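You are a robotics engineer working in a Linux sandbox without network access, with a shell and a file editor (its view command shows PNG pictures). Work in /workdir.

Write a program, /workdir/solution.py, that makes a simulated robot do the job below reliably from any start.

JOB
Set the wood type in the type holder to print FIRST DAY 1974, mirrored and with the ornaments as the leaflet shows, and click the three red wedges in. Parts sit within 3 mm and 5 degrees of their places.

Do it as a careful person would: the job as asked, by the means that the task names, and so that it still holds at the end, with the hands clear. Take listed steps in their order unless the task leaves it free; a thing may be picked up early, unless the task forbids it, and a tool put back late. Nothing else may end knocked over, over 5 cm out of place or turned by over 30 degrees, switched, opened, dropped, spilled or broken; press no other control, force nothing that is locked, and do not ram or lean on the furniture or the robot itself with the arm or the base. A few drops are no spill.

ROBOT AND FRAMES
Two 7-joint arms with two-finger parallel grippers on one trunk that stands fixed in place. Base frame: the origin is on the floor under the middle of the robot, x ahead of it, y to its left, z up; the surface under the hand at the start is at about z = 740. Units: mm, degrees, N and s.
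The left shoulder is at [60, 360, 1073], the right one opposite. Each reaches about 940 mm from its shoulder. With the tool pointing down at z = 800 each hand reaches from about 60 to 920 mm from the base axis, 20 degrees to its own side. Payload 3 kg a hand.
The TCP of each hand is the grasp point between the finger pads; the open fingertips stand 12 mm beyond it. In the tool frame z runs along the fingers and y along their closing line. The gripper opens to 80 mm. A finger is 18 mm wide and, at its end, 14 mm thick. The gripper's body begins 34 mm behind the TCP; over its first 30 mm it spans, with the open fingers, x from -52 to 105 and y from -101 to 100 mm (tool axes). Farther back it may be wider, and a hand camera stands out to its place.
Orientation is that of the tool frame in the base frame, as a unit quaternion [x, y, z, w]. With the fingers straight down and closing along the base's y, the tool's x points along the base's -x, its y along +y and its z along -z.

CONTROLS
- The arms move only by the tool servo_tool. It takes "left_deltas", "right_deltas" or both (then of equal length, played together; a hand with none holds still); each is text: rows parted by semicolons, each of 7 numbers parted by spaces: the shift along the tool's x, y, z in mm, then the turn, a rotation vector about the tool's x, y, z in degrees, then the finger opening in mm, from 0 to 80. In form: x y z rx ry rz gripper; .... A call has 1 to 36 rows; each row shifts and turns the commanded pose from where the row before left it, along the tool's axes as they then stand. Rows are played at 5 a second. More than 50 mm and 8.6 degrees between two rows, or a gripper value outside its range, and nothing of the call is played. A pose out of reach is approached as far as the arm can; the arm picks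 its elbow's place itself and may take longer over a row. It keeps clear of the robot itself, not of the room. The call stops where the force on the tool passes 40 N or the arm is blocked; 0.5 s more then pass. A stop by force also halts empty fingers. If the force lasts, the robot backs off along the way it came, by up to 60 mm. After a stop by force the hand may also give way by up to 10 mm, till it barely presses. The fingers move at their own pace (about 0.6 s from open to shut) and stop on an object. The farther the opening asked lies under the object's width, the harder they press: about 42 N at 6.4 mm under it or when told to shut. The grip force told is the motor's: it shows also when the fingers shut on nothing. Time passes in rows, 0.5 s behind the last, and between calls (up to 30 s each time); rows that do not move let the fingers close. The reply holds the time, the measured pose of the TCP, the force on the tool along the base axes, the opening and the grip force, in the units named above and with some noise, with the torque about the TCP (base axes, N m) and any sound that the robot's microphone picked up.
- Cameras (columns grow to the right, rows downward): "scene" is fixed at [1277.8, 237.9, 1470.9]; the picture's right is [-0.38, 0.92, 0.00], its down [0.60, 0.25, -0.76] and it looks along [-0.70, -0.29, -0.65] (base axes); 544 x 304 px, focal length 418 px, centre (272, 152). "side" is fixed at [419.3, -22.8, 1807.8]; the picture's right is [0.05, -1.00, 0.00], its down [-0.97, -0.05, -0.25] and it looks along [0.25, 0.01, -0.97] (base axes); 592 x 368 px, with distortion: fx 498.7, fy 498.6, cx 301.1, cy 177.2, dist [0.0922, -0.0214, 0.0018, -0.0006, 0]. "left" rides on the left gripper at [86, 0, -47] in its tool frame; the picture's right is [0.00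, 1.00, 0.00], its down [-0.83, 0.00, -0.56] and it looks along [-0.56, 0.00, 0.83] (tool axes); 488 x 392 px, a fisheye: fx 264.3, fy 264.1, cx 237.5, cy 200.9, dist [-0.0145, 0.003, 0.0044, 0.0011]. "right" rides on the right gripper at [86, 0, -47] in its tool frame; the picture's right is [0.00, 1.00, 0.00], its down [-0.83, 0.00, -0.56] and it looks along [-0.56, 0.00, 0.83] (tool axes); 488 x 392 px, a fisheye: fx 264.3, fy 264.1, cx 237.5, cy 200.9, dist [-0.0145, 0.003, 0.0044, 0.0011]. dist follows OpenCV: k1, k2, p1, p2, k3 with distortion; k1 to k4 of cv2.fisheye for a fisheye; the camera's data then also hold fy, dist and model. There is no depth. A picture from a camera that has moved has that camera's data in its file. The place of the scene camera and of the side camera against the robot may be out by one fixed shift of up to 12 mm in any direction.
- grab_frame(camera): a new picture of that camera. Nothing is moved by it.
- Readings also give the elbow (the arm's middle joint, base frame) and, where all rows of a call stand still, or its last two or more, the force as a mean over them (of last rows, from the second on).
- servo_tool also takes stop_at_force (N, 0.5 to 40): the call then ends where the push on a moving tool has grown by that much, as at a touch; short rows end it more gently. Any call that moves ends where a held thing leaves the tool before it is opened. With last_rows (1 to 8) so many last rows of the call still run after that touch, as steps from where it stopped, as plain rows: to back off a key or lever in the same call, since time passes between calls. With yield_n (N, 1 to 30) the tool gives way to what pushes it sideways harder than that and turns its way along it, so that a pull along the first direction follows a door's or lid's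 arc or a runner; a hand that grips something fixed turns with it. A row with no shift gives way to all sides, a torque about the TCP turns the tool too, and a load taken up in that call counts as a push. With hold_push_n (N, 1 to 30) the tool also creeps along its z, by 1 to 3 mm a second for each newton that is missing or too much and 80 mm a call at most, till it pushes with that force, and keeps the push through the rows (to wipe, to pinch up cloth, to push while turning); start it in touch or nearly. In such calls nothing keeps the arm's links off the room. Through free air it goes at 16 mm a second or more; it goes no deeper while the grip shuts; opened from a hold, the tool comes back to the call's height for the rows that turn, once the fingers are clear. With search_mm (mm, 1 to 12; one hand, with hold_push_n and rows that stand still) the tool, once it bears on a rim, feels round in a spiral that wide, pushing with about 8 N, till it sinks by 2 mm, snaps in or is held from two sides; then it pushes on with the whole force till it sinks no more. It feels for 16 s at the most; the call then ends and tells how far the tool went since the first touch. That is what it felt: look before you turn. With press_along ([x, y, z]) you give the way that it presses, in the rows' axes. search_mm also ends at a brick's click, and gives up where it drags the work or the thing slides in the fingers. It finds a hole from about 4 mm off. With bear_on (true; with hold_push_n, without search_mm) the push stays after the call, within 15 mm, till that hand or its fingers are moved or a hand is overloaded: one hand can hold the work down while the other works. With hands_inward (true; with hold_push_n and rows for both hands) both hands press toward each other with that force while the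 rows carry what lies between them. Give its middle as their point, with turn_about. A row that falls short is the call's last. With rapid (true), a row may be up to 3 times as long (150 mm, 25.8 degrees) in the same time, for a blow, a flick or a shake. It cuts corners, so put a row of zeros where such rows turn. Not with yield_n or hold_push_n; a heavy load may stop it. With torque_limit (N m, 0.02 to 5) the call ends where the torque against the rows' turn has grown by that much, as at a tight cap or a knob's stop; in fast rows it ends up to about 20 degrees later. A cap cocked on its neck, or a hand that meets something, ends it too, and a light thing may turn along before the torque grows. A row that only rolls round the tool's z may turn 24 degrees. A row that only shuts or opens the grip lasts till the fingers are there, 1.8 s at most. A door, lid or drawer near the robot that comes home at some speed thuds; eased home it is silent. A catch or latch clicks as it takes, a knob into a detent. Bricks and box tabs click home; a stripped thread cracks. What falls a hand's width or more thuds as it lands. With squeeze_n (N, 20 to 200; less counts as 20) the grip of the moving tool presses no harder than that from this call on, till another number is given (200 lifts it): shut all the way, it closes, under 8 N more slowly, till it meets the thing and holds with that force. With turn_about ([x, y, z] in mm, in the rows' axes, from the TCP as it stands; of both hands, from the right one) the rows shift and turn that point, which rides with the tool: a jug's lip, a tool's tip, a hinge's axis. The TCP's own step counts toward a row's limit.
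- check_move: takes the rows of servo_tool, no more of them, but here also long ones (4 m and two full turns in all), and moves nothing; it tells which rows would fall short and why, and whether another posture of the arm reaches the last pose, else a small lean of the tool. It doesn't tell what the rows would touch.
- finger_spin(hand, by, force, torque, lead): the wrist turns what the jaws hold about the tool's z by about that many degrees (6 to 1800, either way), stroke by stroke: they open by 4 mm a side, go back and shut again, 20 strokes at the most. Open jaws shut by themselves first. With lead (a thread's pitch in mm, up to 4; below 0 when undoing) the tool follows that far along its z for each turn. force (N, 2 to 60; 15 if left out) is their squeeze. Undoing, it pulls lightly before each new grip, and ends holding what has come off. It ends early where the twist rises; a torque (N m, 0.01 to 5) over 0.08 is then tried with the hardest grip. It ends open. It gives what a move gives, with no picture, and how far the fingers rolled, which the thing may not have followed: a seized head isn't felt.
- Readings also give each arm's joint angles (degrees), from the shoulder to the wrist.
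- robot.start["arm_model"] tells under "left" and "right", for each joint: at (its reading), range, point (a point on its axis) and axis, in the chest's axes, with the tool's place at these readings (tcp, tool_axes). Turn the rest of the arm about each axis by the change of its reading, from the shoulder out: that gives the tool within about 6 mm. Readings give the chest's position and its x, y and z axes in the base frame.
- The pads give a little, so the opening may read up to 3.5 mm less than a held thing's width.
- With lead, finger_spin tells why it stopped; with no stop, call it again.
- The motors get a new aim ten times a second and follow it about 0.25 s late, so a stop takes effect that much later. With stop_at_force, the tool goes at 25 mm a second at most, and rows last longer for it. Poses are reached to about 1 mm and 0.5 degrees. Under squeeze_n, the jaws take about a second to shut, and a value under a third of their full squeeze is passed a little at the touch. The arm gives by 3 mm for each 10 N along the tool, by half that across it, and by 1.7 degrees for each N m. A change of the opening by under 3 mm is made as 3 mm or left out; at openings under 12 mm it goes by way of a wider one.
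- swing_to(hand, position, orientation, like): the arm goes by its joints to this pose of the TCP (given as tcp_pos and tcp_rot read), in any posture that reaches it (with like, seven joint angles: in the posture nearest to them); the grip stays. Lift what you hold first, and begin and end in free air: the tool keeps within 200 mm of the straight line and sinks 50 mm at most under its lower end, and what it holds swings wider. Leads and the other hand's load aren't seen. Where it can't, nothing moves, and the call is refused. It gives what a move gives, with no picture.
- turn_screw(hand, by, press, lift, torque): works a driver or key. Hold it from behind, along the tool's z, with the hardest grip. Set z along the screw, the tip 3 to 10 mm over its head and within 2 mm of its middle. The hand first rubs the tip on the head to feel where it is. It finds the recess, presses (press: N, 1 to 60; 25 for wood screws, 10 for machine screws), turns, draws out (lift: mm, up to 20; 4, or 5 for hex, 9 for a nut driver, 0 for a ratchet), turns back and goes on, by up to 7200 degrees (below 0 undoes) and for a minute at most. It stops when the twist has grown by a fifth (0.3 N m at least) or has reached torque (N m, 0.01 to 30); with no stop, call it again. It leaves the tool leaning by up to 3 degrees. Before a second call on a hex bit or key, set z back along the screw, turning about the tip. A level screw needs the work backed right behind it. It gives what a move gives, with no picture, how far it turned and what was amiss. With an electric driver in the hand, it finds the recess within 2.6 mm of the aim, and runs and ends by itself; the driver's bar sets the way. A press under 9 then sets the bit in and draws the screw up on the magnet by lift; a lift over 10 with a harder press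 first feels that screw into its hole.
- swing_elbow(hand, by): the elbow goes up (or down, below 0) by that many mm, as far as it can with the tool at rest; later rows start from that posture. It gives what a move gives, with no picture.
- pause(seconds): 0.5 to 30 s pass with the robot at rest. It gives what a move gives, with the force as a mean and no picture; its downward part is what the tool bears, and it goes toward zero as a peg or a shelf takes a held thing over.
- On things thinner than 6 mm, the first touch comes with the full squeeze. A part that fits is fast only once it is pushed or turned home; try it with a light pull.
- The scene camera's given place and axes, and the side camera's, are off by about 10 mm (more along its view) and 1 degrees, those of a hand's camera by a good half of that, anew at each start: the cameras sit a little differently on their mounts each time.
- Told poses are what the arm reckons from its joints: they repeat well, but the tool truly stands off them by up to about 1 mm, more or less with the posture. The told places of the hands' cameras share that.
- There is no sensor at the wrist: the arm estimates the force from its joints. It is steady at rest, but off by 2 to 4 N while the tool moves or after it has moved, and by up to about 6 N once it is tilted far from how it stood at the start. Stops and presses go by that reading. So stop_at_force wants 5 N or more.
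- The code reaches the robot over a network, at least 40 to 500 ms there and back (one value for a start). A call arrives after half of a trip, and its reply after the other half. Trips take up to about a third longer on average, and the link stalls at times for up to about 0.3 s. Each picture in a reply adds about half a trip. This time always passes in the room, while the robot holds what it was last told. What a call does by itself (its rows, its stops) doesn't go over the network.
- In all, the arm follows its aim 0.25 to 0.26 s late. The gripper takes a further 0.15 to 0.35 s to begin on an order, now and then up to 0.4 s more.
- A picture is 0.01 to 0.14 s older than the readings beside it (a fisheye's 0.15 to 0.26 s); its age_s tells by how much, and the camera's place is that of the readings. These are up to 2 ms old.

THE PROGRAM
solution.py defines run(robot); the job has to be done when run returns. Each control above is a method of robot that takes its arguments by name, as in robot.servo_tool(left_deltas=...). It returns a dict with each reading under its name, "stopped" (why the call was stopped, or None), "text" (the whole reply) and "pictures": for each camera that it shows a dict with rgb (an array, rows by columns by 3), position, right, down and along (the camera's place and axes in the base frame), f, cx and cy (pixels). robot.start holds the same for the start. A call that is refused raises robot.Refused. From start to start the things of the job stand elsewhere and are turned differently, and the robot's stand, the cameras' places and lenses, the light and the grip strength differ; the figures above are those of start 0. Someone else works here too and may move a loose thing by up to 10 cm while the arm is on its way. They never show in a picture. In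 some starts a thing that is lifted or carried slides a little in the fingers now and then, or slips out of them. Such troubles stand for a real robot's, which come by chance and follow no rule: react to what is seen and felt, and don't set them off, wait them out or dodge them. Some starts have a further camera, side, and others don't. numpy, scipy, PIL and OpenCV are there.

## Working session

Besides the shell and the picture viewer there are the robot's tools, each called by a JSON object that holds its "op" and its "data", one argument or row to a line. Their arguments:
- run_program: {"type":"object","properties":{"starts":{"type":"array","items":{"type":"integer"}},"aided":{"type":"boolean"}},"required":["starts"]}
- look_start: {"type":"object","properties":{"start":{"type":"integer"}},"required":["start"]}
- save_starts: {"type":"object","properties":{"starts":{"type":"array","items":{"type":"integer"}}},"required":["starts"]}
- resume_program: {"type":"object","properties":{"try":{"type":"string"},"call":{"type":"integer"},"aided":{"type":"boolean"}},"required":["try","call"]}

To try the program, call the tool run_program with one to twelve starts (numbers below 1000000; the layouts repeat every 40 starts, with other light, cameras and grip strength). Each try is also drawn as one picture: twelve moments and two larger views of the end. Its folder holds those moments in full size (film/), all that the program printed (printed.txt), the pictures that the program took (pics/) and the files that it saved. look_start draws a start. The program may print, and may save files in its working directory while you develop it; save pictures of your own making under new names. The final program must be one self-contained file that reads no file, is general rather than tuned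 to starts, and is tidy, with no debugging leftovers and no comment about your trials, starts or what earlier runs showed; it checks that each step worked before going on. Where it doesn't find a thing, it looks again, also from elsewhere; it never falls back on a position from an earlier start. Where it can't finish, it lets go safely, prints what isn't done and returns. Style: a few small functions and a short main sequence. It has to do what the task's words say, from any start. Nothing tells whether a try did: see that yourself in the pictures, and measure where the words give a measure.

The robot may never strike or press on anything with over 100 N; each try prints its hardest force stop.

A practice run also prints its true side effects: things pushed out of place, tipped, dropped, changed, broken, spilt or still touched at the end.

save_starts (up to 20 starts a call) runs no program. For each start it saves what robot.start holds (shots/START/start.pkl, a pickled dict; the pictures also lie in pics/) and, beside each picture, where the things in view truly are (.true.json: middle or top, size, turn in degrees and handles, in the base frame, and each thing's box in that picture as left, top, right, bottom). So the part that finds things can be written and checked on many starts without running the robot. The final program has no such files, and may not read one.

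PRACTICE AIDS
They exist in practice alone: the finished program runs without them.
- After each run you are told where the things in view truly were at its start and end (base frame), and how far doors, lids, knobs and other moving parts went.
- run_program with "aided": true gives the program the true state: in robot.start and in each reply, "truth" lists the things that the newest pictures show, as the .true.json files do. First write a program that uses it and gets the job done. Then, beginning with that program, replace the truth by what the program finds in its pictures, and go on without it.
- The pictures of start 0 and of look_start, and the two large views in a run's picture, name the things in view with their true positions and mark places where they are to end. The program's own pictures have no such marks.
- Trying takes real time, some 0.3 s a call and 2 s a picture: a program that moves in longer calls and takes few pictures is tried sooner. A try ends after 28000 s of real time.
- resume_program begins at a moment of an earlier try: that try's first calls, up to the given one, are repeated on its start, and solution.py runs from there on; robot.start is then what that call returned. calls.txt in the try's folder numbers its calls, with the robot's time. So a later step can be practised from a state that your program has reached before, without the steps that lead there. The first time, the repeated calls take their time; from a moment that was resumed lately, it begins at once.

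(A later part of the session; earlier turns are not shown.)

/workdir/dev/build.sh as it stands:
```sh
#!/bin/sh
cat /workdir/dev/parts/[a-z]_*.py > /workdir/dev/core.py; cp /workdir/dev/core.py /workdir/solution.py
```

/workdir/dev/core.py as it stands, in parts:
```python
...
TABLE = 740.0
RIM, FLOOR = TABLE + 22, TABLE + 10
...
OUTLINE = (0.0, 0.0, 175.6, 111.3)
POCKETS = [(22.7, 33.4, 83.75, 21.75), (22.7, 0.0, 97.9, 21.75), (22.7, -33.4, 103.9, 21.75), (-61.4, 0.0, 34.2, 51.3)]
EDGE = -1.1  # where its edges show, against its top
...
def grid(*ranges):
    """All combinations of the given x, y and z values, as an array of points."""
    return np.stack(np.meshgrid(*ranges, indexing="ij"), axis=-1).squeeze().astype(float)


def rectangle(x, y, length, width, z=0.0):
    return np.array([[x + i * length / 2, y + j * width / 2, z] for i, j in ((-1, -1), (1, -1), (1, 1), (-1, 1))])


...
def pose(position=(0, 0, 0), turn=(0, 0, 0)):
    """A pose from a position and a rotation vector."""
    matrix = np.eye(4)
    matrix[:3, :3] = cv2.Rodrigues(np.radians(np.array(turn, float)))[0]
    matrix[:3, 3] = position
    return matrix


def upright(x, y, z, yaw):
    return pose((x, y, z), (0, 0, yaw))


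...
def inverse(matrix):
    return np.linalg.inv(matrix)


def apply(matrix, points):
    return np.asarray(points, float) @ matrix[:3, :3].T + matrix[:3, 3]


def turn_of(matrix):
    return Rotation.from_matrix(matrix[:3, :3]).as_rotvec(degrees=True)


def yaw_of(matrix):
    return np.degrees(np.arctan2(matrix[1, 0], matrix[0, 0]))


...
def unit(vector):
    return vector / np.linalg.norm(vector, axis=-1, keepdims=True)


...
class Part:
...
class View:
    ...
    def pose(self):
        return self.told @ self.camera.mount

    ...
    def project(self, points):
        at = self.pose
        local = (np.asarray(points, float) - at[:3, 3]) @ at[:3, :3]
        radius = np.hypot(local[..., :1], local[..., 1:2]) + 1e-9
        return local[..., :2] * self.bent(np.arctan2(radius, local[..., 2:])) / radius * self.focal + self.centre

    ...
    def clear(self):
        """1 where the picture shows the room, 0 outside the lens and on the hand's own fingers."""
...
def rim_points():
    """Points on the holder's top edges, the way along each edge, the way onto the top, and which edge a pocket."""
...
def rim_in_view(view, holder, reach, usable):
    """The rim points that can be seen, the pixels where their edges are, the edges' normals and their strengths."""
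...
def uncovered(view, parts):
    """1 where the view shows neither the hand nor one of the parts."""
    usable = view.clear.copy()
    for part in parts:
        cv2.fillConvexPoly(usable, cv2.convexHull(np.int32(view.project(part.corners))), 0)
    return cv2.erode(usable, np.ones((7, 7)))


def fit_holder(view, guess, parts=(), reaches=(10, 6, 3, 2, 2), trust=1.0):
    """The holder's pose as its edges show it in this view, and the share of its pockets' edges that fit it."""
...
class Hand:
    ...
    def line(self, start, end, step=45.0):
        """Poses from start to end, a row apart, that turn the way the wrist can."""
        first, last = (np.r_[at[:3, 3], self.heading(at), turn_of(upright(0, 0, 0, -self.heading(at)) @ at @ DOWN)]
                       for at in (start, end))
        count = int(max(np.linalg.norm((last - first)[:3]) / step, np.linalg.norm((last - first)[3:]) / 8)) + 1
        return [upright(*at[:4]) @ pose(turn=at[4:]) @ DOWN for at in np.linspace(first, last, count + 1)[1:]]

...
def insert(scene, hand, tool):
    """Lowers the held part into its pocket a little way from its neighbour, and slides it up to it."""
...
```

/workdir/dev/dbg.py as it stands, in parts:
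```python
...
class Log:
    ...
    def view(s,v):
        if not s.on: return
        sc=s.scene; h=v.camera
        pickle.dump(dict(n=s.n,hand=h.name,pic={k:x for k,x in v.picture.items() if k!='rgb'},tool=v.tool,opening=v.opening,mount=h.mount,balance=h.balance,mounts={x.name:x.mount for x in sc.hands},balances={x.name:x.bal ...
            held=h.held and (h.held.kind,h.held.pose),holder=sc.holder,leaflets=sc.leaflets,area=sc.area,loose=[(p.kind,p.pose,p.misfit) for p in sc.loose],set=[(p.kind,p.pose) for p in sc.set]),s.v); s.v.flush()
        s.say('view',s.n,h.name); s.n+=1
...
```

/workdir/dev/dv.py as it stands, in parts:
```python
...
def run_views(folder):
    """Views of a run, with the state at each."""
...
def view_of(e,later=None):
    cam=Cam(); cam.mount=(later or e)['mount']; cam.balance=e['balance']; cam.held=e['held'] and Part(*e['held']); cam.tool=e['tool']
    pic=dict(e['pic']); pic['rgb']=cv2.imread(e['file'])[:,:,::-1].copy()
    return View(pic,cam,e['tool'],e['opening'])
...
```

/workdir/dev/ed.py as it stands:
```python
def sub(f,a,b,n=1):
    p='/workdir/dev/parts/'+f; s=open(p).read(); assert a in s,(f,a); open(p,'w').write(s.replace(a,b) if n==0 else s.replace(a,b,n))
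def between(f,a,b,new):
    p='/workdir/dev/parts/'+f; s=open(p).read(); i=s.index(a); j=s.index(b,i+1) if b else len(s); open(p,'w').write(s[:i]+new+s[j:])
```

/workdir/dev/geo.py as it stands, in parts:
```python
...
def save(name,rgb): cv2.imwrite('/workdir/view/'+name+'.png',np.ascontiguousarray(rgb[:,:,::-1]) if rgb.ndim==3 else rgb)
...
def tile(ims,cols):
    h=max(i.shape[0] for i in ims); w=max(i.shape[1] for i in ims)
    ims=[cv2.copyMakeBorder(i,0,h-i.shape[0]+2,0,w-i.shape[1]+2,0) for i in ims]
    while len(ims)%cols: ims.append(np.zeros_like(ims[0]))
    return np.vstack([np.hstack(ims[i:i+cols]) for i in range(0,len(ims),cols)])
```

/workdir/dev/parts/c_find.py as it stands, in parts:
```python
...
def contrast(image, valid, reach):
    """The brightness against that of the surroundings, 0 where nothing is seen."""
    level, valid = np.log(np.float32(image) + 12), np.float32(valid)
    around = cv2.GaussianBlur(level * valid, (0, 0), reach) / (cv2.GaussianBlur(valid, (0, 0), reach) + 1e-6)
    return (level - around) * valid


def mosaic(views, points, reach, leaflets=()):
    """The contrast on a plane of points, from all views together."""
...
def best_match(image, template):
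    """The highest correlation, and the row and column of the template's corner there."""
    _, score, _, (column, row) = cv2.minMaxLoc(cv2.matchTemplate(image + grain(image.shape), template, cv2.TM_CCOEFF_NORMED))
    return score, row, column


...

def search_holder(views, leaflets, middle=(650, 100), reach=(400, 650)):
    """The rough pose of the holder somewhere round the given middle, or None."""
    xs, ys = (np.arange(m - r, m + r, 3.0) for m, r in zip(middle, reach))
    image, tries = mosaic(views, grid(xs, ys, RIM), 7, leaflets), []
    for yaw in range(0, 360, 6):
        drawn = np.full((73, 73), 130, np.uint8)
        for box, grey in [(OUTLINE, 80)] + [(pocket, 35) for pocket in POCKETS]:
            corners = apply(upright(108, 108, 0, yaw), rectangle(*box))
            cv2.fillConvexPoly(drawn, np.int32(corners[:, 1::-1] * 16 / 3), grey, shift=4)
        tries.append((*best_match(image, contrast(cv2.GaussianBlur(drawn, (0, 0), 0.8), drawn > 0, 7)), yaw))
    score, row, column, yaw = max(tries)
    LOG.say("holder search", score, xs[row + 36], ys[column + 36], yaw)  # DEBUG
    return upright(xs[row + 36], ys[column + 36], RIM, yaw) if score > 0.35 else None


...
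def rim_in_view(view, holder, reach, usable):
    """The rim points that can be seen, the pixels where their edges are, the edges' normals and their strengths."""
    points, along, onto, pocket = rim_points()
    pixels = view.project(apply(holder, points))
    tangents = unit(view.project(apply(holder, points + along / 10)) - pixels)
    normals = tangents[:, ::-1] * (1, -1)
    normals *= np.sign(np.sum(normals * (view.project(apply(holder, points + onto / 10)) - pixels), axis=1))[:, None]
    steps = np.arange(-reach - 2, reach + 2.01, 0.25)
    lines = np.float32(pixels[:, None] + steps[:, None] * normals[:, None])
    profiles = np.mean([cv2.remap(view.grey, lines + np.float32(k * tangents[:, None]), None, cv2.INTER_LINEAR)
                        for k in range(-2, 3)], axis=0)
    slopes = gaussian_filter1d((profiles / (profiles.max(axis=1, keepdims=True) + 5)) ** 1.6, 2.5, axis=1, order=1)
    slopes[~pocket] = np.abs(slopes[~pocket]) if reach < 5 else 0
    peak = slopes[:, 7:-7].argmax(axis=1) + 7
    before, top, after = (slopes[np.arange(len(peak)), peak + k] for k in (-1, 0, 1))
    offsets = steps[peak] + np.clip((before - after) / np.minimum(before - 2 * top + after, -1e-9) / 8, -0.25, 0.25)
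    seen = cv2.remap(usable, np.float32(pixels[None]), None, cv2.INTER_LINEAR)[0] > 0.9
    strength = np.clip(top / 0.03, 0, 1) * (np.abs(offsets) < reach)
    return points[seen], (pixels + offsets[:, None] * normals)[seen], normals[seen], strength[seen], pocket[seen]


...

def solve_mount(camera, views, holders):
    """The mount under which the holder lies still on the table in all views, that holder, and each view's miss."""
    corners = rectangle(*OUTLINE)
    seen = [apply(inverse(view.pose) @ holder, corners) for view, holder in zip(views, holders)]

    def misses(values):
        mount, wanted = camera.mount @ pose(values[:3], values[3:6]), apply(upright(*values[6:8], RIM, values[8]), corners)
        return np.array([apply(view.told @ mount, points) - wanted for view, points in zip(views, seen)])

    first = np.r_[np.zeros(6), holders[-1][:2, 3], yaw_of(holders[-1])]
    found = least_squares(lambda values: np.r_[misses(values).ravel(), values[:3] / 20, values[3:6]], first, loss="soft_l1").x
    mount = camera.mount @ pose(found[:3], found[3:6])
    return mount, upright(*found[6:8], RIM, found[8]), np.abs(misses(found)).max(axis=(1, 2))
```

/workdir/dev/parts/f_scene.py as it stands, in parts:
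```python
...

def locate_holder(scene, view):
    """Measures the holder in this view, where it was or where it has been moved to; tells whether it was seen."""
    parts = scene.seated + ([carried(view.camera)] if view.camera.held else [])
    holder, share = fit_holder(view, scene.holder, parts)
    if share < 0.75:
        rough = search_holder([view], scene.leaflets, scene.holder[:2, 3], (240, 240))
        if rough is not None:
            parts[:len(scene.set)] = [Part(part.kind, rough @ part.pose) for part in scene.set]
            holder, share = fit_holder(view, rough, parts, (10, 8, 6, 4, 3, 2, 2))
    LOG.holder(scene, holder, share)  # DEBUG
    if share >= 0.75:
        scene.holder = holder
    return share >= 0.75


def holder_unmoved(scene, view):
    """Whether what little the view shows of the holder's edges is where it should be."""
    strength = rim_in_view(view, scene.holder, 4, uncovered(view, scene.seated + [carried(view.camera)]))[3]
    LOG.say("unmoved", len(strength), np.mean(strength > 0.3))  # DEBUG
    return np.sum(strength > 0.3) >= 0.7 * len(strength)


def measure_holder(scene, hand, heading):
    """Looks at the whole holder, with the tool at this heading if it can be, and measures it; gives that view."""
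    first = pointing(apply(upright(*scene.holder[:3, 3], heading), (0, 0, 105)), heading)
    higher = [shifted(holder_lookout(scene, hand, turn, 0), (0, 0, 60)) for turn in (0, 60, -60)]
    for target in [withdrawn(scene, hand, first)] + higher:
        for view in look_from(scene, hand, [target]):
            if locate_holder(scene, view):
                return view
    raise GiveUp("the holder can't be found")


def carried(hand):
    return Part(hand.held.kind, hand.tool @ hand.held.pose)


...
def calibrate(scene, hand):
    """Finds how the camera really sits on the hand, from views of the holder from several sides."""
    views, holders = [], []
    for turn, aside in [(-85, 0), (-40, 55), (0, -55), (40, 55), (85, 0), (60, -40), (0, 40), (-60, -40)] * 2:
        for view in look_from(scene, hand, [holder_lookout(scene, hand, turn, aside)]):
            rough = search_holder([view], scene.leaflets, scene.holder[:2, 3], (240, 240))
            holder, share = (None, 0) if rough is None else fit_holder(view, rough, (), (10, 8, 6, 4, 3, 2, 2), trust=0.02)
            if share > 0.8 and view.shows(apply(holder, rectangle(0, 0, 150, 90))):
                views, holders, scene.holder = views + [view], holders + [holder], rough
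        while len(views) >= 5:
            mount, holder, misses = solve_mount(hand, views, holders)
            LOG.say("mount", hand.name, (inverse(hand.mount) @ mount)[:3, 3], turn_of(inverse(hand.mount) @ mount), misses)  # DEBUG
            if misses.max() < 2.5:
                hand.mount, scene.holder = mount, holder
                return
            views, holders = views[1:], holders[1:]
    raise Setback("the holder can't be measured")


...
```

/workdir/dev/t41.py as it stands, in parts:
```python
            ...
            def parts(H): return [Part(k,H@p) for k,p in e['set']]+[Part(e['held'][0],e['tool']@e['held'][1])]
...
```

View /workdir/view/a.png

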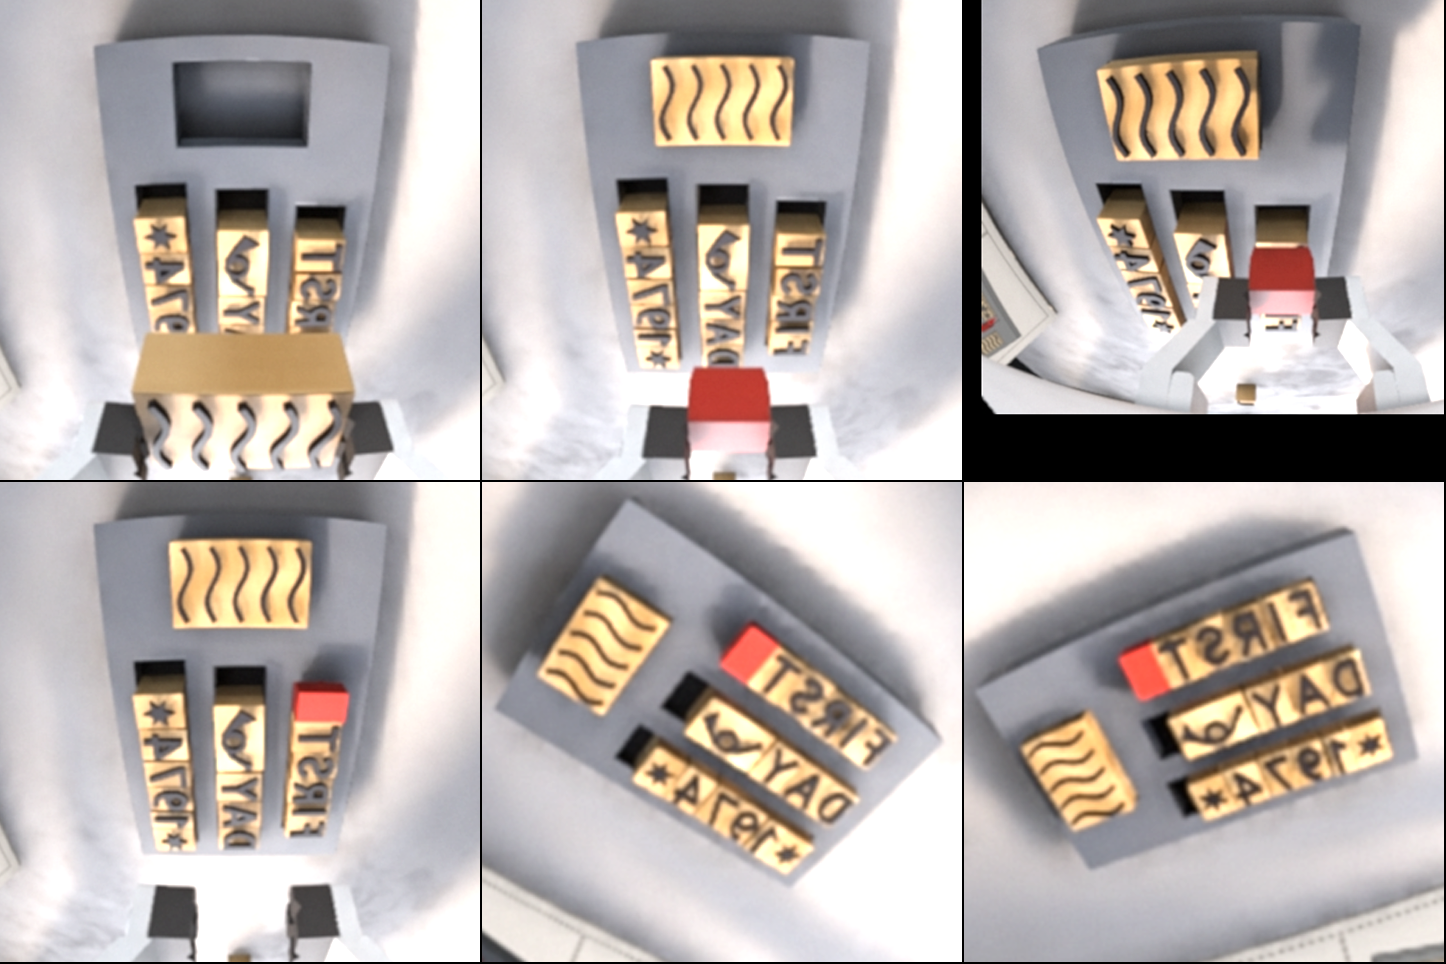

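```bash
cd /workdir; grep -E 'mount' runs/017_start12/debug.txt | cut -c1-200;  grep -E 'holder \[|approach' runs/017_start12/debug.txt | head -30 | cut -c1-120; grep -E 'holder \[|approach' runs/018_start12/debug.txt | head -30 | cut -c1-120
```

```text
  69 mount right [-1.31  0.21 -3.56] [-0.49  0.02 -0.12] [0.53 1.49 0.26 0.58 1.57]
  86 mount left [-1.17 -1.54  8.15] [-0.38  0.34  0.72] [0.63 1.06 0.92 1.07 0.73]
 131 approach F left Grip(heading=180, pitch=0, roll=0.0, height=15.5)
 146 holder [658.36  67.72 762.18] yaw 88.12 tilt [0.01 0.04] share 0.85
 157 holder [658.42  68.3  762.21] yaw 88.07 tilt [0.12 0.08] share 0.86
 158 approach I left Grip(heading=0, pitch=0, roll=0.0, height=15.5)
 175 holder [658.63  68.11 762.18] yaw 88.09 tilt [0.08 0.14] share 0.86
 184 holder [658.52  68.13 762.29] yaw 88.07 tilt [0.08 0.14] share 0.87
 184 approach R left Grip(heading=180, pitch=0, roll=0.0, height=15.5)
 203 holder [658.78  67.92 762.52] yaw 88.08 tilt [0.04 0.15] share 0.84
 218 holder [658.68  67.96 762.13] yaw 88.08 tilt [0.04 0.1 ] share 0.84
 219 approach S right Grip(heading=0, pitch=0, roll=0.0, height=15.5)
 245 holder [657.71  68.68 761.84] yaw 88.28 tilt [0.1  0.31] share 0.92
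 257 holder [657.62  68.68 761.79] yaw 88.31 tilt [0.13 0.21] share 0.91
 258 approach T right Grip(heading=0, pitch=0, roll=0.0, height=15.5)
 276 holder [657.59  68.65 762.18] yaw 88.25 tilt [0.07 0.35] share 0.93
 290 holder [657.79  68.69 761.84] yaw 88.30 tilt [0.13 0.21] share 0.96
 291 approach D right Grip(heading=0, pitch=0, roll=0.0, height=15.5)
 311 holder [657.73  68.91 761.87] yaw 88.33 tilt [0.08 0.54] share 0.91
 322 holder [657.34  68.79 761.96] yaw 88.37 tilt [0.14 0.57] share 0.95
 323 approach A right Grip(heading=0, pitch=-8, roll=0.0, height=15.5)
 343 holder [657.8   68.55 762.04] yaw 88.36 tilt [0.39 0.63] share 0.94
 354 holder [657.49  68.64 761.93] yaw 88.34 tilt [0.29 0.49] share 0.99
 358 approach Y right Grip(heading=270, pitch=-20, roll=0, height=13.0)
 386 approach Y right Grip(heading=0, pitch=0, roll=0.0, height=15.5)
 401 holder [657.74  69.02 762.22] yaw 88.34 tilt [0.31 0.3 ] share 0.96
 411 holder [657.74  68.78 762.01] yaw 88.33 tilt [0.25 0.22] share 0.98
 411 approach horn right Grip(heading=0, pitch=0, roll=0.0, height=15.5)
 441 holder [657.49  68.41 762.1 ] yaw 88.35 tilt [0.14 0.1 ] share 0.87
 452 holder [657.64  68.55 762.14] yaw 88.26 tilt [0.07 0.16] share 0.95
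 453 approach star left Grip(heading=180, pitch=0, roll=0.0, height=15.5)
 479 holder [657.64  68.55 762.14] yaw 88.26 tilt [0.07 0.16] share 0.00
 276 approach star left Grip(heading=180, pitch=0, roll=0.0, height=15.5)
 306 holder [659.09  68.14 761.61] yaw 88.07 tilt [0.13 0.25] share 0.89
 335 holder [658.82  67.92 761.86] yaw 88.16 tilt [0.19 0.1 ] share 0.98
 335 approach 1 right Grip(heading=0, pitch=0, roll=0.0, height=15.5)
 361 holder [657.84  68.7  762.29] yaw 88.29 tilt [0.15 0.03] share 0.99
 386 holder [657.65  68.84 762.55] yaw 88.29 tilt [0.02 0.02] share 1.00
 386 approach 9 left Grip(heading=180, pitch=0, roll=0.0, height=15.5)
 416 holder [658.76  68.13 761.51] yaw 88.12 tilt [0.2  0.09] share 0.91
 433 holder [658.73  68.13 761.75] yaw 88.13 tilt [ 0.11 -0.08] share 0.93
 433 approach 7 left Grip(heading=180, pitch=0, roll=0.0, height=15.5)
 454 holder [658.83  67.95 761.7 ] yaw 88.26 tilt [ 0.15 -0.  ] share 0.98
 471 holder [658.78  68.15 761.81] yaw 88.19 tilt [0.22 0.02] share 0.98
 471 approach 4 left Grip(heading=180, pitch=0, roll=0.0, height=15.5)
 499 holder [658.73  68.17 761.77] yaw 88.20 tilt [0.3  0.05] share 0.82
 519 holder [658.69  67.92 761.68] yaw 88.20 tilt [ 0.2  -0.14] share 0.95
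 520 approach star left Grip(heading=0, pitch=0, roll=0.0, height=15.5)
 542 holder [658.83  67.85 761.89] yaw 88.17 tilt [ 0.2  -0.02] share 0.96
 564 holder [658.63  68.05 761.75] yaw 88.22 tilt [ 0.21 -0.25] share 1.00
 565 approach waves right Grip(heading=0, pitch=0, roll=0.0, height=15.5)
 612 holder [658.03  69.47 764.2 ] yaw 88.32 tilt [0.31 0.02] share 1.00
 642 holder [658.16  69.48 763.82] yaw 88.27 tilt [0.18 0.04] share 1.00
 643 approach wedge right Grip(heading=0, pitch=0, roll=0.0, height=15.5)
 675 holder [658.04  69.38 763.86] yaw 88.28 tilt [0.35 0.04] share 1.00
 707 holder [658.04  69.38 763.86] yaw 88.28 tilt [0.35 0.04] share 0.00
 713 holder [658.04  69.38 763.86] yaw 88.28 tilt [0.35 0.04] share 0.00
 719 holder [658.04  69.38 763.86] yaw 88.28 tilt [0.35 0.04] share 0.00
 729 holder [658.04  69.38 763.86] yaw 88.28 tilt [0.35 0.04] share 0.00
```

```bash
cd /workdir/dev; cat > t43.py <<'E'
from dv import *
rows=[]
def fit_pk(view,H):
    for reach in (3,2,2):
        points,pixels,normals,strength,pocket=rim_in_view(view,H,reach,uncovered(view,[]))
        def d(step):
            at=H@pose(step[:3],step[3:6]); return np.sum((view.project(apply(at,points))-pixels)*normals,axis=1)-step[6]*pocket
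        def err(step):
            at=H@pose(step[:3],step[3:6]); return np.r_[d(step)*strength*pocket,np.r_[at[2,3]-RIM,at[2,:2]*200]*0.4,step[6]*2]
        step=least_squares(err,np.zeros(7),loss='cauchy',f_scale=.4).x
        dd=d(step); H=H@pose(step[:3],step[3:6])
    return H,step[6]
for run in ('017_start12','017_start8','016_start18','016_start29','016_start33','016_start8'):
    L=run_views('/workdir/runs/'+run)
    for e in L[18:32]:
        if e['holder'] is None or e['tool'][2,3]<870 or e['tool'][2,3]>900: continue
        last=[x for x in L if x['hand']==e['hand']][-1]
        v=view_of(e,last); H,sh=fit_holder(v,L[31]['holder'])
        if sh<.8: continue
        H,b=fit_pk(v,H)
        pts,px,n,st,pk=rim_in_view(v,H,4,uncovered(v,[]))
        P,al,onto,PK=rim_points()
        out=[]
        for name,sel in (('+x',pts[:,0]>87),('-x',pts[:,0]<-87),('+y',pts[:,1]>55),('-y',pts[:,1]<-55)):
            sel=sel&(st>.5)
            if sel.sum()<8: continue
            o=np.array({'+x':(1,0,0),'-x':(-1,0,0),'+y':(0,1,0),'-y':(0,-1,0)}[name],float)
            p0=v.project(apply(H,pts[sel])); p1=v.project(apply(H,pts[sel]+o))
            sc=((p1-p0)*n[sel]).sum(1); d=((px[sel]-p0)*n[sel]).sum(1)/sc
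            eye=apply(inverse(H),v.eye)-pts[sel].mean(0); ang=np.degrees(np.arctan2(eye@o,eye[2]))
            rows.append((run[-2:],name,ang,np.median(d),np.abs(sc).mean(),np.median(st[sel]),b))
import matplotlib; 
E
sed -i '$d' t43.py; cat >> t43.py <<'E'
rows.sort(key=lambda r:r[2])
A=np.array([r[2:] for r in rows]); nm=np.array([r[1][1] for r in rows])
for ax in 'xy':
  for lo in range(-60,40,10):
    s=(A[:,0]>=lo)&(A[:,0]<lo+10)&(nm==ax)
    if s.any(): print(ax,lo,s.sum(),'median %.2f'%np.median(A[s,1]),'sd %.2f'%A[s,1].std(),'px/mm %.2f'%A[s,2].mean())
for r in set(x[0] for x in rows):
    s=np.array([x[0]==r for x in rows])&(A[:,0]<-3); print(r,np.median(A[s,1]*A[s,2]),A[s,4].mean())
E
python3 t43.py
```

```text
Traceback (most recent call last):
  File "/workdir/dev/t43.py", line 18, in <module>
    v=view_of(e,last); H,sh=fit_holder(v,L[31]['holder'])
                                         ~^^^^
IndexError: list index out of range
```

```bash
cd /workdir/dev; sed -i "s/L\[31\]\['holder'\]/L[min(31,len(L)-1)]['holder']/" t43.py; python3 t43.py
```

```text
x -60 7 median -0.19 sd 0.30 px/mm 0.62
x -50 14 median 0.03 sd 0.32 px/mm 0.69
x -40 9 median -0.04 sd 0.23 px/mm 0.92
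x -30 10 median -0.10 sd 0.24 px/mm 1.08
x -20 3 median -0.26 sd 0.10 px/mm 1.23
x -10 4 median -0.23 sd 0.43 px/mm 1.33
x 0 13 median 0.28 sd 0.73 px/mm 1.44
x 10 4 median -0.53 sd 0.27 px/mm 1.50
y -50 12 median -0.04 sd 0.22 px/mm 0.74
y -40 12 median 0.20 sd 0.35 px/mm 0.96
y -30 5 median 0.34 sd 0.15 px/mm 1.12
y -20 9 median -0.03 sd 0.31 px/mm 1.19
y -10 6 median 0.03 sd 0.24 px/mm 1.28
y 0 9 median -0.16 sd 0.38 px/mm 1.29
y 10 5 median 0.05 sd 0.06 px/mm 1.34
y 20 8 median 0.04 sd 0.14 px/mm 1.33
18 -0.06270636486420511 0.026195088398155247
12 -0.11571051865378996 -0.07416363518539074
t8 -0.011820758900273797 -0.05768993652932259
33 -0.29760104140673094 0.19265248104795232
29 -0.08598472210809666 0.023639236424011664
```

```bash
cd /workdir/dev; cat > /tmp/e.py <<'E'
import sys; sys.path.insert(0,'/workdir/dev')
from ed import *
sub('c_find.py','''    points, along, onto, pocket = rim_points()
''','''    points, along, onto, pocket = rim_points()
    side_shows = ~pocket & (np.sum((apply(inverse(holder), view.eye) - points) * onto, axis=1) < 0)
    points = points + np.outer(side_shows, (0, 0, TABLE - RIM + 1.5))
''')
E
python3 /tmp/e.py; sh build.sh; python3 t43.py
```

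```text
x -60 7 median -0.19 sd 0.31 px/mm 0.62
x -50 14 median 0.03 sd 0.32 px/mm 0.69
x -40 9 median -0.04 sd 0.23 px/mm 0.92
x -30 10 median -0.10 sd 0.24 px/mm 1.08
x -20 3 median -0.26 sd 0.10 px/mm 1.23
x -10 4 median -0.23 sd 0.43 px/mm 1.33
x 0 13 median -0.29 sd 1.10 px/mm 1.30
x 10 1 median -0.28 sd 0.00 px/mm 1.35
y -50 12 median -0.04 sd 0.22 px/mm 0.74
y -40 12 median 0.20 sd 0.35 px/mm 0.96
y -30 5 median 0.34 sd 0.15 px/mm 1.12
y -20 9 median -0.03 sd 0.31 px/mm 1.19
y -10 6 median 0.03 sd 0.24 px/mm 1.28
y 0 9 median -1.36 sd 1.07 px/mm 1.17
y 10 11 median -0.03 sd 0.22 px/mm 1.24
y 20 1 median -0.20 sd 0.00 px/mm 1.21
33 -0.29729538581736464 0.19268152592239587
12 -0.11594918842977592 -0.07406109061527044
18 -0.06278439793969331 0.026096838549709067
t8 -0.011516295607088169 -0.05769376483013512
29 -0.08674254100153891 0.02367155099393119
```

```bash
cd /workdir/dev; cat > /tmp/e.py <<'E'
import sys; sys.path.insert(0,'/workdir/dev')
from ed import *
between('c_find.py','def search_holder','def solve_mount','''def search_holder(views, leaflets, middle=(650, 100), reach=(400, 650), filling=()):
    """The rough pose of the holder, with these parts in it, somewhere round the given middle; or None."""
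    xs, ys = (np.arange(m - r, m + r, 3.0) for m, r in zip(middle, reach))
    image, tries = mosaic(views, grid(xs, ys, RIM), 7, leaflets), []
    shapes = [(rectangle(*OUTLINE), 80)] + [(rectangle(*pocket), 35) for pocket in POCKETS]
    shapes += [(part.corners[:4], 130) for part in filling]
    for yaw in range(0, 360, 6):
        drawn = np.full((73, 73), 130, np.uint8)
        for corners, grey in shapes:
            corners = apply(upright(108, 108, 0, yaw), corners)
            cv2.fillConvexPoly(drawn, np.int32(corners[:, 1::-1] * 16 / 3), grey, shift=4)
        tries.append((*best_match(image, contrast(cv2.GaussianBlur(drawn, (0, 0), 0.8), drawn > 0, 7)), yaw))
    score, row, column, yaw = max(tries)
    LOG.say("holder search", score, xs[row + 36], ys[column + 36], yaw)  # DEBUG
    return upright(xs[row + 36], ys[column + 36], RIM, yaw) if score > 0.35 else None


@lru_cache(None)
def rim_points():
    """Points on the holder's top edges, the way along each edge, the way onto the top, and which edge a pocket."""
    rows = []
    for number, box in enumerate([OUTLINE] + POCKETS):
        corners = rectangle(*box, EDGE)
        for start, end in zip(corners, np.roll(corners, -1, axis=0)):
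            along, length = unit(end - start), np.linalg.norm(end - start)
            onto = np.cross(along, (0, 0, 1 if number else -1))
            places = np.linspace(4, length - 4, max(5, round(length / 5)))
            rows += [(start + along * place, along, onto, number > 0) for place in places]
    return [np.array(column) for column in zip(*rows)]


def uncovered(view, parts):
    """1 where the view shows neither the hand nor one of the parts."""
    usable = view.clear.copy()
    for part in parts:
        cv2.fillConvexPoly(usable, cv2.convexHull(np.int32(view.project(part.corners))), 0)
    return cv2.erode(usable, np.ones((7, 7)))


def rim_in_view(view, holder, reach, usable):
    """The rim points that can be seen, the pixels where their edges are, the edges' normals and their strengths."""
    points, along, onto, pocket = rim_points()
    pixels = view.project(apply(holder, points))
    tangents = unit(view.project(apply(holder, points + along / 10)) - pixels)
    normals = tangents[:, ::-1] * (1, -1)
    normals *= np.sign(np.sum(normals * (view.project(apply(holder, points + onto / 10)) - pixels), axis=1))[:, None]
    steps = np.arange(-reach - 2, reach + 2.01, 0.25)
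    lines = np.float32(pixels[:, None] + steps[:, None] * normals[:, None])
    profiles = np.mean([cv2.remap(view.grey, lines + np.float32(k * tangents[:, None]), None, cv2.INTER_LINEAR)
                        for k in range(-2, 3)], axis=0)
    slopes = gaussian_filter1d((profiles / (profiles.max(axis=1, keepdims=True) + 5)) ** 1.6, 2.5, axis=1, order=1)
    slopes[~pocket] = np.abs(slopes[~pocket])
    peak = slopes[:, 7:-7].argmax(axis=1) + 7
    before, top, after = (slopes[np.arange(len(peak)), peak + k] for k in (-1, 0, 1))
    offsets = steps[peak] + np.clip((before - after) / np.minimum(before - 2 * top + after, -1e-9) / 8, -0.25, 0.25)
    strength = np.clip(top / 0.03, 0, 1) * (np.abs(offsets) < reach)
    side = np.sum(unit(points - apply(inverse(holder), view.eye)) * onto, axis=1)
    edge_on = ~pocket & (side > 0) & (side < 0.15)
    seen = (cv2.remap(usable, np.float32(pixels[None]), None, cv2.INTER_LINEAR)[0] > 0.9) & ~edge_on
    return points[seen], (pixels + offsets[:, None] * normals)[seen], normals[seen], strength[seen], pocket[seen]


def fit_holder(view, guess, parts=(), reaches=(10, 8, 6, 4, 3, 2, 2), trust=4.0):
    """The holder's pose as its edges show it in this view, and the share of its edges that fit it.

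    The parts hide some of the edges; trust tells how firmly the holder is taken to lie on the table.
    """
    usable, holder, share = uncovered(view, parts), guess, 0.0
    for reach in reaches:
        points, pixels, normals, strength, pocket = rim_in_view(view, holder, reach, usable)
        if len(points) < 50:
            return guess, 0.0
        weights = strength * np.where(pocket, 1, 0.5)

        def distances(step):
            at = holder @ pose(step[:3], step[3:6])
            return np.sum((view.project(apply(at, points)) - pixels) * normals, axis=1) - step[6] * pocket

        def errors(step):
            at, scale = holder @ pose(step[:3], step[3:6]), reach / 5
            misses = distances(step) * weights
            robust = np.sign(misses) * scale * np.sqrt(np.log1p((misses / scale) ** 2))
            level = np.r_[at[2, 3] - RIM, at[2, :2] * 60] * trust * (1 if reach < 5 else 5)
            return np.r_[robust, level, step[:6] / 100, step[6] * 2]

        step = least_squares(errors, np.zeros(7), max_nfev=12).x
        share = float(np.average((np.abs(distances(step)) < 0.9) & (strength > 0.3), weights=1 + 2 * pocket))
        holder = holder @ pose(step[:3], step[3:6])
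    return holder, share


''')
between('f_scene.py','def locate_holder','def holder_unmoved','''def locate_holder(scene, view):
    """Measures the holder in this view, where it was or where it has been moved to; tells whether it was seen."""
    held = [carried(view.camera)] if view.camera.held else []
    holder, share = fit_holder(view, scene.holder, scene.seated + held, (5, 4, 3, 2, 2))
    if share < 0.7:
        rough = search_holder([view], scene.leaflets, scene.holder[:2, 3], (240, 240), scene.set)
        if rough is not None:
            holder, share = fit_holder(view, rough, [Part(part.kind, rough @ part.pose) for part in scene.set] + held)
    LOG.holder(scene, holder, share)  # DEBUG
    if share >= 0.7:
        scene.holder = holder
    return share >= 0.7


''')
sub('f_scene.py','fit_holder(view, rough, (), (10, 8, 6, 4, 3, 2, 2), trust=0.02)','fit_holder(view, rough, trust=0.01)')
sub('f_scene.py','heading), (0, 0, 105)), heading)','heading), (15, 0, 120)), heading)')
E
python3 /tmp/e.py; sh build.sh; cat > t44.py <<'E'
from dv import *
rng=np.random.default_rng(0)
for run in sys.argv[1:]:
    L=run_views('/workdir/runs/'+run); Hs=[x['holder'] for x in L if x['holder'] is not None]
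    for e in L:
        if e['holder'] is None or e['tool'][2,3]<850 or 905<e['tool'][2,3]<915 or e['n']>100: continue
        last=[x for x in L if x['hand']==e['hand']][-1]
        v=view_of(e,last); sets=[Part(*p) for p in e['set']]; held=[Part(e['held'][0],e['tool']@e['held'][1])] if e['held'] else []
        H0=e['holder'] if e['n']>30 or '018' in run else L[min(31,len(L)-1)]['holder']
        H,sh=fit_holder(v,H0,[Part(p.kind,H0@p.pose) for p in sets]+held,(5,4,3,2,2))
        R=search_holder([v],e['leaflets'],H0[:2,3]+rng.uniform(-60,60,2),(240,240),sets)
        H2,sh2=(H,0) if R is None else fit_holder(v,R,[Part(p.kind,R@p.pose) for p in sets]+held)
        print(run[-7:],e['n'],e['hand'][0],len(sets),H[:3,3],'%.2f'%yaw_of(H),np.degrees(H[2,:2]),'%.2f'%sh,'| search %.2f'%sh2,(H2-H)[:3,3] if sh2>.5 else '')
E
python3 t44.py 018_start12 016_start33 016_start29
```

```text
start12 2 l 9 [659.03  68.73 761.93] 88.05 [0.02 0.01] 0.91 | search 0.90 [-0.  0.  0.]
start12 4 l 10 [658.84  68.19 761.93] 88.10 [0.06 0.01] 0.93 | search 0.86 [-0.01  0.15  0.06]
start12 7 r 10 [657.89  68.84 762.02] 88.26 [0.01 0.  ] 0.96 | search 0.96 [ 0.01  0.   -0.01]
start12 9 r 11 [657.72  69.06 762.08] 88.24 [-0.01  0.  ] 0.96 | search 0.89 [-0.06  0.01  0.  ]
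start12 12 l 11 [658.74  68.5  761.87] 88.09 [0.07 0.03] 0.89 | search 0.90 [-0.01  0.01  0.01]
start12 14 l 12 [658.77  68.4  761.91] 88.09 [ 0.04 -0.  ] 0.95 | search 0.88 [ 0.01 -0.   -0.  ]
start12 17 l 12 [658.85  68.23 761.89] 88.21 [0.04 0.01] 0.94 | search 0.94 [ 0. -0. -0.]
start12 19 l 13 [658.8   68.36 761.9 ] 88.16 [0.1  0.02] 0.95 | search 0.95 [-0. -0.  0.]
start12 22 l 13 [658.75  68.41 761.9 ] 88.16 [0.06 0.03] 0.88 | search 0.83 [-0.02  0.    0.01]
start12 24 l 14 [658.73  68.22 761.88] 88.18 [ 0.07 -0.  ] 0.92 | search 0.91 [-0. -0.  0.]
start12 27 l 14 [658.86  68.06 761.93] 88.15 [0.04 0.  ] 0.95 | search 0.95 [ 0.01 -0.   -0.  ]
start12 29 l 15 [658.69  68.3  761.88] 88.16 [ 0.09 -0.02] 0.95 | search 0.82 [-0.02  0.06  0.02]
start12 32 r 15 [658.11  70.01 762.23] 88.31 [-0.11 -0.  ] 0.94 | search 0.90 [0.09 0.01 0.01]
start12 34 r 16 [658.33  70.28 762.13] 88.03 [-0.02 -0.  ] 0.83 | search 0.66 [-0.4   0.17 -0.01]
start12 37 r 16 [658.2   70.23 762.13] 88.06 [-0.04 -0.  ] 0.83 | search 0.47 
start12 39 r 17 [658.62  70.16 762.09] 88.09 [-0.02 -0.01] 0.77 | search 0.63 [-0.4  -0.04  0.02]
start12 40 r 17 [658.74  69.87 762.04] 88.62 [ 0.03 -0.  ] 0.94 | search 0.93 [-0.05  0.   -0.  ]
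start12 41 r 17 [658.57  70.29 762.04] 88.26 [0.02 0.01] 0.80 | search 0.66 [-0.17 -0.01  0.01]
start12 42 r 17 [658.33  69.09 762.06] 88.52 [-0.03 -0.03] 0.99 | search 0.99 [-0.02 -0.   -0.  ]
start33 2 r 0 [548.79 121.9  762.01] 10.84 [-0.03 -0.01] 0.32 | search 0.27 
start33 3 r 0 [547.9  121.76 762.  ] 9.74 [-0.02  0.04] 0.35 | search 0.34 
start33 4 r 0 [547.53 124.24 761.97] 11.05 [ 0.01 -0.06] 0.32 | search 0.31 
start33 5 r 0 [549.91 122.38 762.01] 10.45 [0.   0.05] 0.31 | search 0.24 
start33 6 r 0 [545.34 123.22 762.02] 9.87 [0.02 0.01] 0.32 | search 0.26 
start33 17 l 0 [544.38 122.74 762.19] 10.18 [ 0.08 -0.28] 0.67 | search 0.79 [-6.95 -1.17  0.09]
start33 18 l 0 [546.93 124.43 761.91] 10.31 [-0.02  0.2 ] 0.20 | search 0.76 [ -5.99 -10.46   0.43]
start33 19 l 0 [548.24 124.11 762.18] 9.89 [ 0.18 -0.06] 0.33 | search 0.85 [  2.15 -11.42   0.19]
start33 20 l 0 [555.65 119.55 762.16] 10.10 [0.28 0.05] 0.29 | search 0.77 [ 0.83 -5.41  0.24]
start33 21 l 0 [546.69 120.67 762.18] 9.97 [0.06 0.23] 0.60 | search 0.81 [13.27  2.24  0.19]
start29 2 r 0 [575.75   3.33 762.34] 169.23 [-0.19  0.26] 0.72 | search 0.72 [-0. -0. -0.]
start29 3 r 0 [575.62   2.06 762.34] 169.16 [-0.13  0.17] 0.59 | search 0.59 [0. 0. 0.]
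start29 4 r 0 [573.03   2.82 762.45] 169.35 [-0.12 -0.44] 0.82 | search 0.82 [ 0. -0. -0.]
start29 5 r 0 [575.03   1.1  762.44] 169.29 [-0.16 -0.46] 0.77 | search 0.77 [-0.  0. -0.]
start29 6 r 0 [574.19   0.33 762.43] 169.25 [ 0.23 -0.29] 0.77 | search 0.77 [ 0. -0. -0.]
start29 17 l 0 [576.18   1.68 762.28] 169.60 [-0.06  0.33] 0.41 | search 0.42 
start29 18 l 0 [575.11   0.31 762.19] 169.51 [-0.02  0.37] 0.43 | search 0.43 
start29 19 l 0 [573.49   3.78 762.18] 169.67 [ 0.04 -0.1 ] 0.43 | search 0.43 
start29 20 l 0 [573.99   0.53 762.17] 169.73 [0.03 0.01] 0.32 | search 0.32 
start29 21 l 0 [573.84   3.69 762.13] 169.71 [ 0.04 -0.27] 0.42 | search 0.45 
```

```bash
cd /workdir/dev; cat > t45.py <<'E'
from dv import *
L=run_views('/workdir/runs/018_start12')
ims=[]
H=upright(657.8,68.8,762,88.27)
for n in (7,32,34,39):
    e=L[n]; v=view_of(e); sets=[Part(k,H@p) for k,p in e['set']]; held=[Part(e['held'][0],e['tool']@e['held'][1])] if e['held'] else []
    pts,px,nr,st,pk=rim_in_view(v,H,4,uncovered(v,sets+held))
    sc=3; im=cv2.resize(np.asarray(v.picture['rgb']),None,fx=sc,fy=sc,interpolation=cv2.INTER_CUBIC)
    pr=v.project(apply(H,pts)); d=((px-pr)*nr).sum(1)
    for p,q,dd,s in zip(pr,nr,d,st):
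        a=p*sc+(sc-1)/2; cv2.line(im,np.int32(a*16).tolist(),np.int32((a+q*dd*sc*8)*16).tolist(),(255,0,0) if s>.3 else (0,0,255),1,cv2.LINE_AA,4); cv2.circle(im,np.int32(a*16).tolist(),20,(0,255,0),-1,cv2.LINE_AA,4)
    ims.append(im[100:900,400:1050]); print(n,e['tool'][:3,3],e['pic'].get('age_s'))
save('a',tile(ims,2))
E
python3 t45.py
```

```text
7 [657.   67.8 866.5] 0.19
32 [659.1  67.5 868.2] 0.196
34 [658.   68.9 869.6] 0.18
39 [658.7  68.8 869.2] 0.189
```

View /workdir/view/a.png

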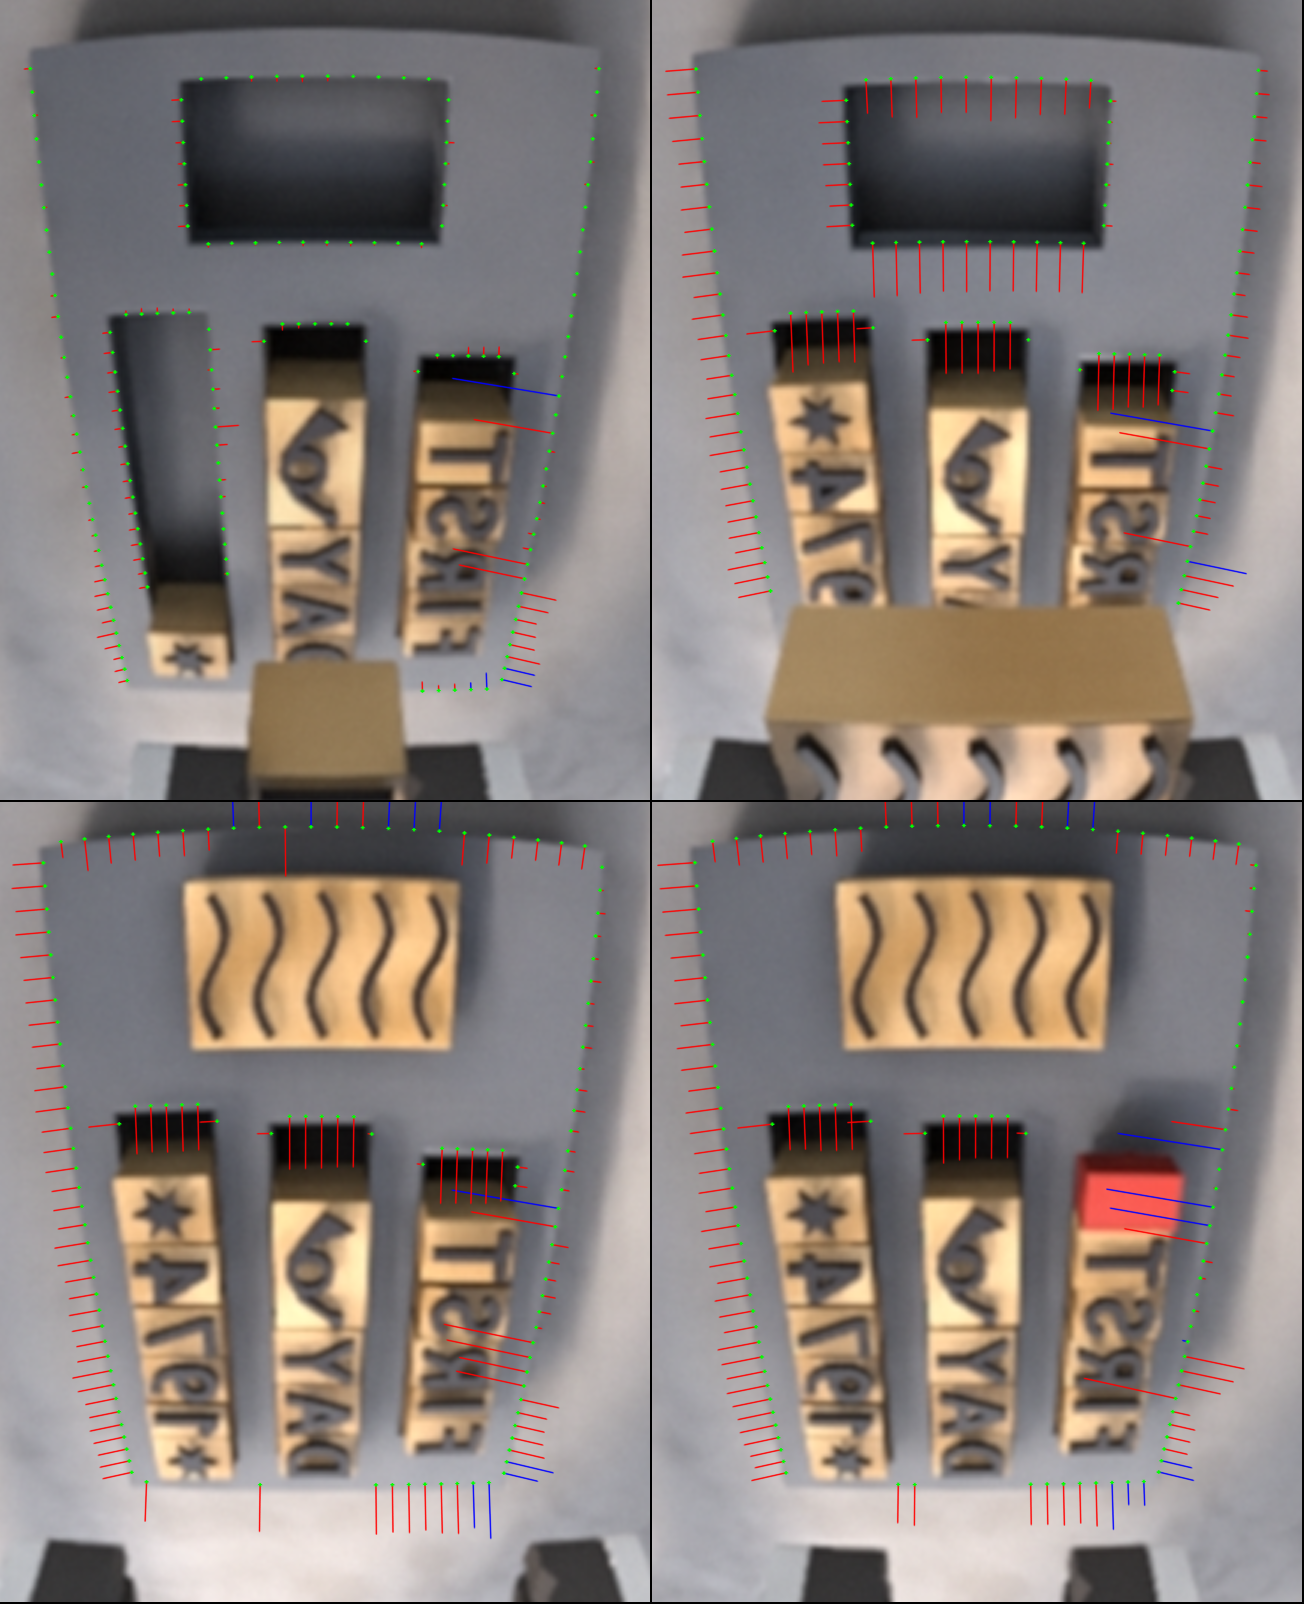

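```bash
cd /workdir/dev; cat > t46.py <<'E'
from dv import *
L=run_views('/workdir/runs/018_start12')
H=upright(657.8,68.8,762,88.27)
for e in L:
    if e['hand']!='right': continue
    v=view_of(e); sets=[Part(k,H@p) for k,p in e['set']]; held=[Part(e['held'][0],e['tool']@e['held'][1])] if e['held'] else []
    rel=inverse(e['tool'])@v.told
    s=''
    if e['tool'][2,3]>850:
        G,sh=fit_holder(v,H,sets+held,(5,4,3,2,2),trust=.01); s=f'{G[:3,3]} {np.degrees(G[2,:2])} {sh:.2f}'
    print(e['n'],e['tool'][:3,3],np.degrees(e['tool'][2,:2]),apply(inverse(v.told),e['pic']['position']),turn_of(rel),'%.1f'%e['opening'],s)
save('a',tile([cv2.resize(cv2.imread(L[n]['file'])[250:,60:420,::-1],None,fx=2,fy=2) for n in (5,9,34,35,39,42)],2))
E
python3 t46.py
```

```text
5 [ 721.5 -221.5  811.3] [0. 0.] [ -0.33 -44.18 -87.43] [-26.75 -26.81  87.1 ] 29.6 
6 [ 723.2 -223.4  809.8] [-0.09  0.07] [ -0.66 -44.18 -87.58] [-26.7  -26.74  87.14] 19.7 
7 [657.   67.8 866.5] [-0.08  0.24] [  0.23 -44.04 -87.57] [-26.8  -26.85  87.13] 19.7 [657.88  68.84 762.13] [0.17 0.05] 0.96
8 [693.6 120.3 810.6] [-0.   -0.16] [  0.04 -43.82 -87.86] [-26.83 -26.79  87.15] 19.7 
9 [658.1  68.8 868. ] [ 0.16 -0.  ] [ -0.2  -43.87 -87.61] [-27.02 -26.82  87.14] 23.8 [657.66  68.91 762.55] [0.06 0.04] 0.97
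30 [ 562.7 -194.6  808.7] [ 0.03 -0.23] [ -0.1  -44.19 -87.85] [-26.85 -26.69  87.11] 59.7 
31 [ 562.5 -191.7  809.8] [ 0.03 -0.23] [  0.21 -44.05 -87.48] [-26.92 -26.71  87.18] 49.3 
32 [659.1  67.5 868.2] [-0.  0.] [ -0.16 -44.09 -87.6 ] [-26.85 -26.81  87.14] 49.3 [658.02  69.61 764.09] [0.37 0.06] 0.99
33 [656.6   8.4 810. ] [-0.65  0.01] [  0.34 -44.06 -87.94] [-26.92 -26.77  87.11] 49.3 
34 [658.   68.9 869.6] [-0.  0.] [  0.1  -44.05 -87.51] [-26.79 -26.83  87.23] 53.1 [658.19  69.64 763.72] [0.08 0.14] 0.92
35 [ 617.4 -147.1  809.5] [0.33 0.24] [  0.07 -44.23 -87.85] [-26.81 -26.78  87.17] 29.3 
36 [ 618.3 -146.   809.1] [ 0.   -0.11] [ -0.1  -44.24 -88.01] [-26.84 -26.78  87.18] 19.7 
37 [656.7  68.8 869.8] [-0.41 -0.07] [  0.03 -43.87 -87.64] [-26.85 -26.87  87.16] 19.7 [658.07  69.62 763.8 ] [0.34 0.16] 0.94
38 [625.5  57.2 810.4] [0.   0.16] [  0.12 -44.02 -87.62] [-26.89 -26.83  87.17] 19.7 
39 [658.7  68.8 869.2] [-0.08  0.08] [  0.3  -43.75 -87.53] [-26.92 -26.85  87.11] 23.8 [658.22  69.48 763.56] [ 0.11 -0.26] 0.91
40 [637.5  55.1 948.9] [-0.18  0.18] [  0.05 -44.46 -87.56] [-26.84 -26.81  87.15] 23.8 [658.02  69.61 763.59] [-0.32  0.15] 0.94
41 [660.9  44.4 948.7] [0.24 0.09] [  0.31 -43.74 -87.66] [-26.87 -26.79  87.12] 23.8 [658.35  69.34 764.12] [-0.05  0.1 ] 0.88
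42 [634.5  79.6 949.2] [-0.06  0.25] [ -0.04 -44.15 -87.72] [-26.85 -26.78  87.18] 23.8 [658.09  69.23 762.8 ] [-0.18 -0.15] 0.99
```

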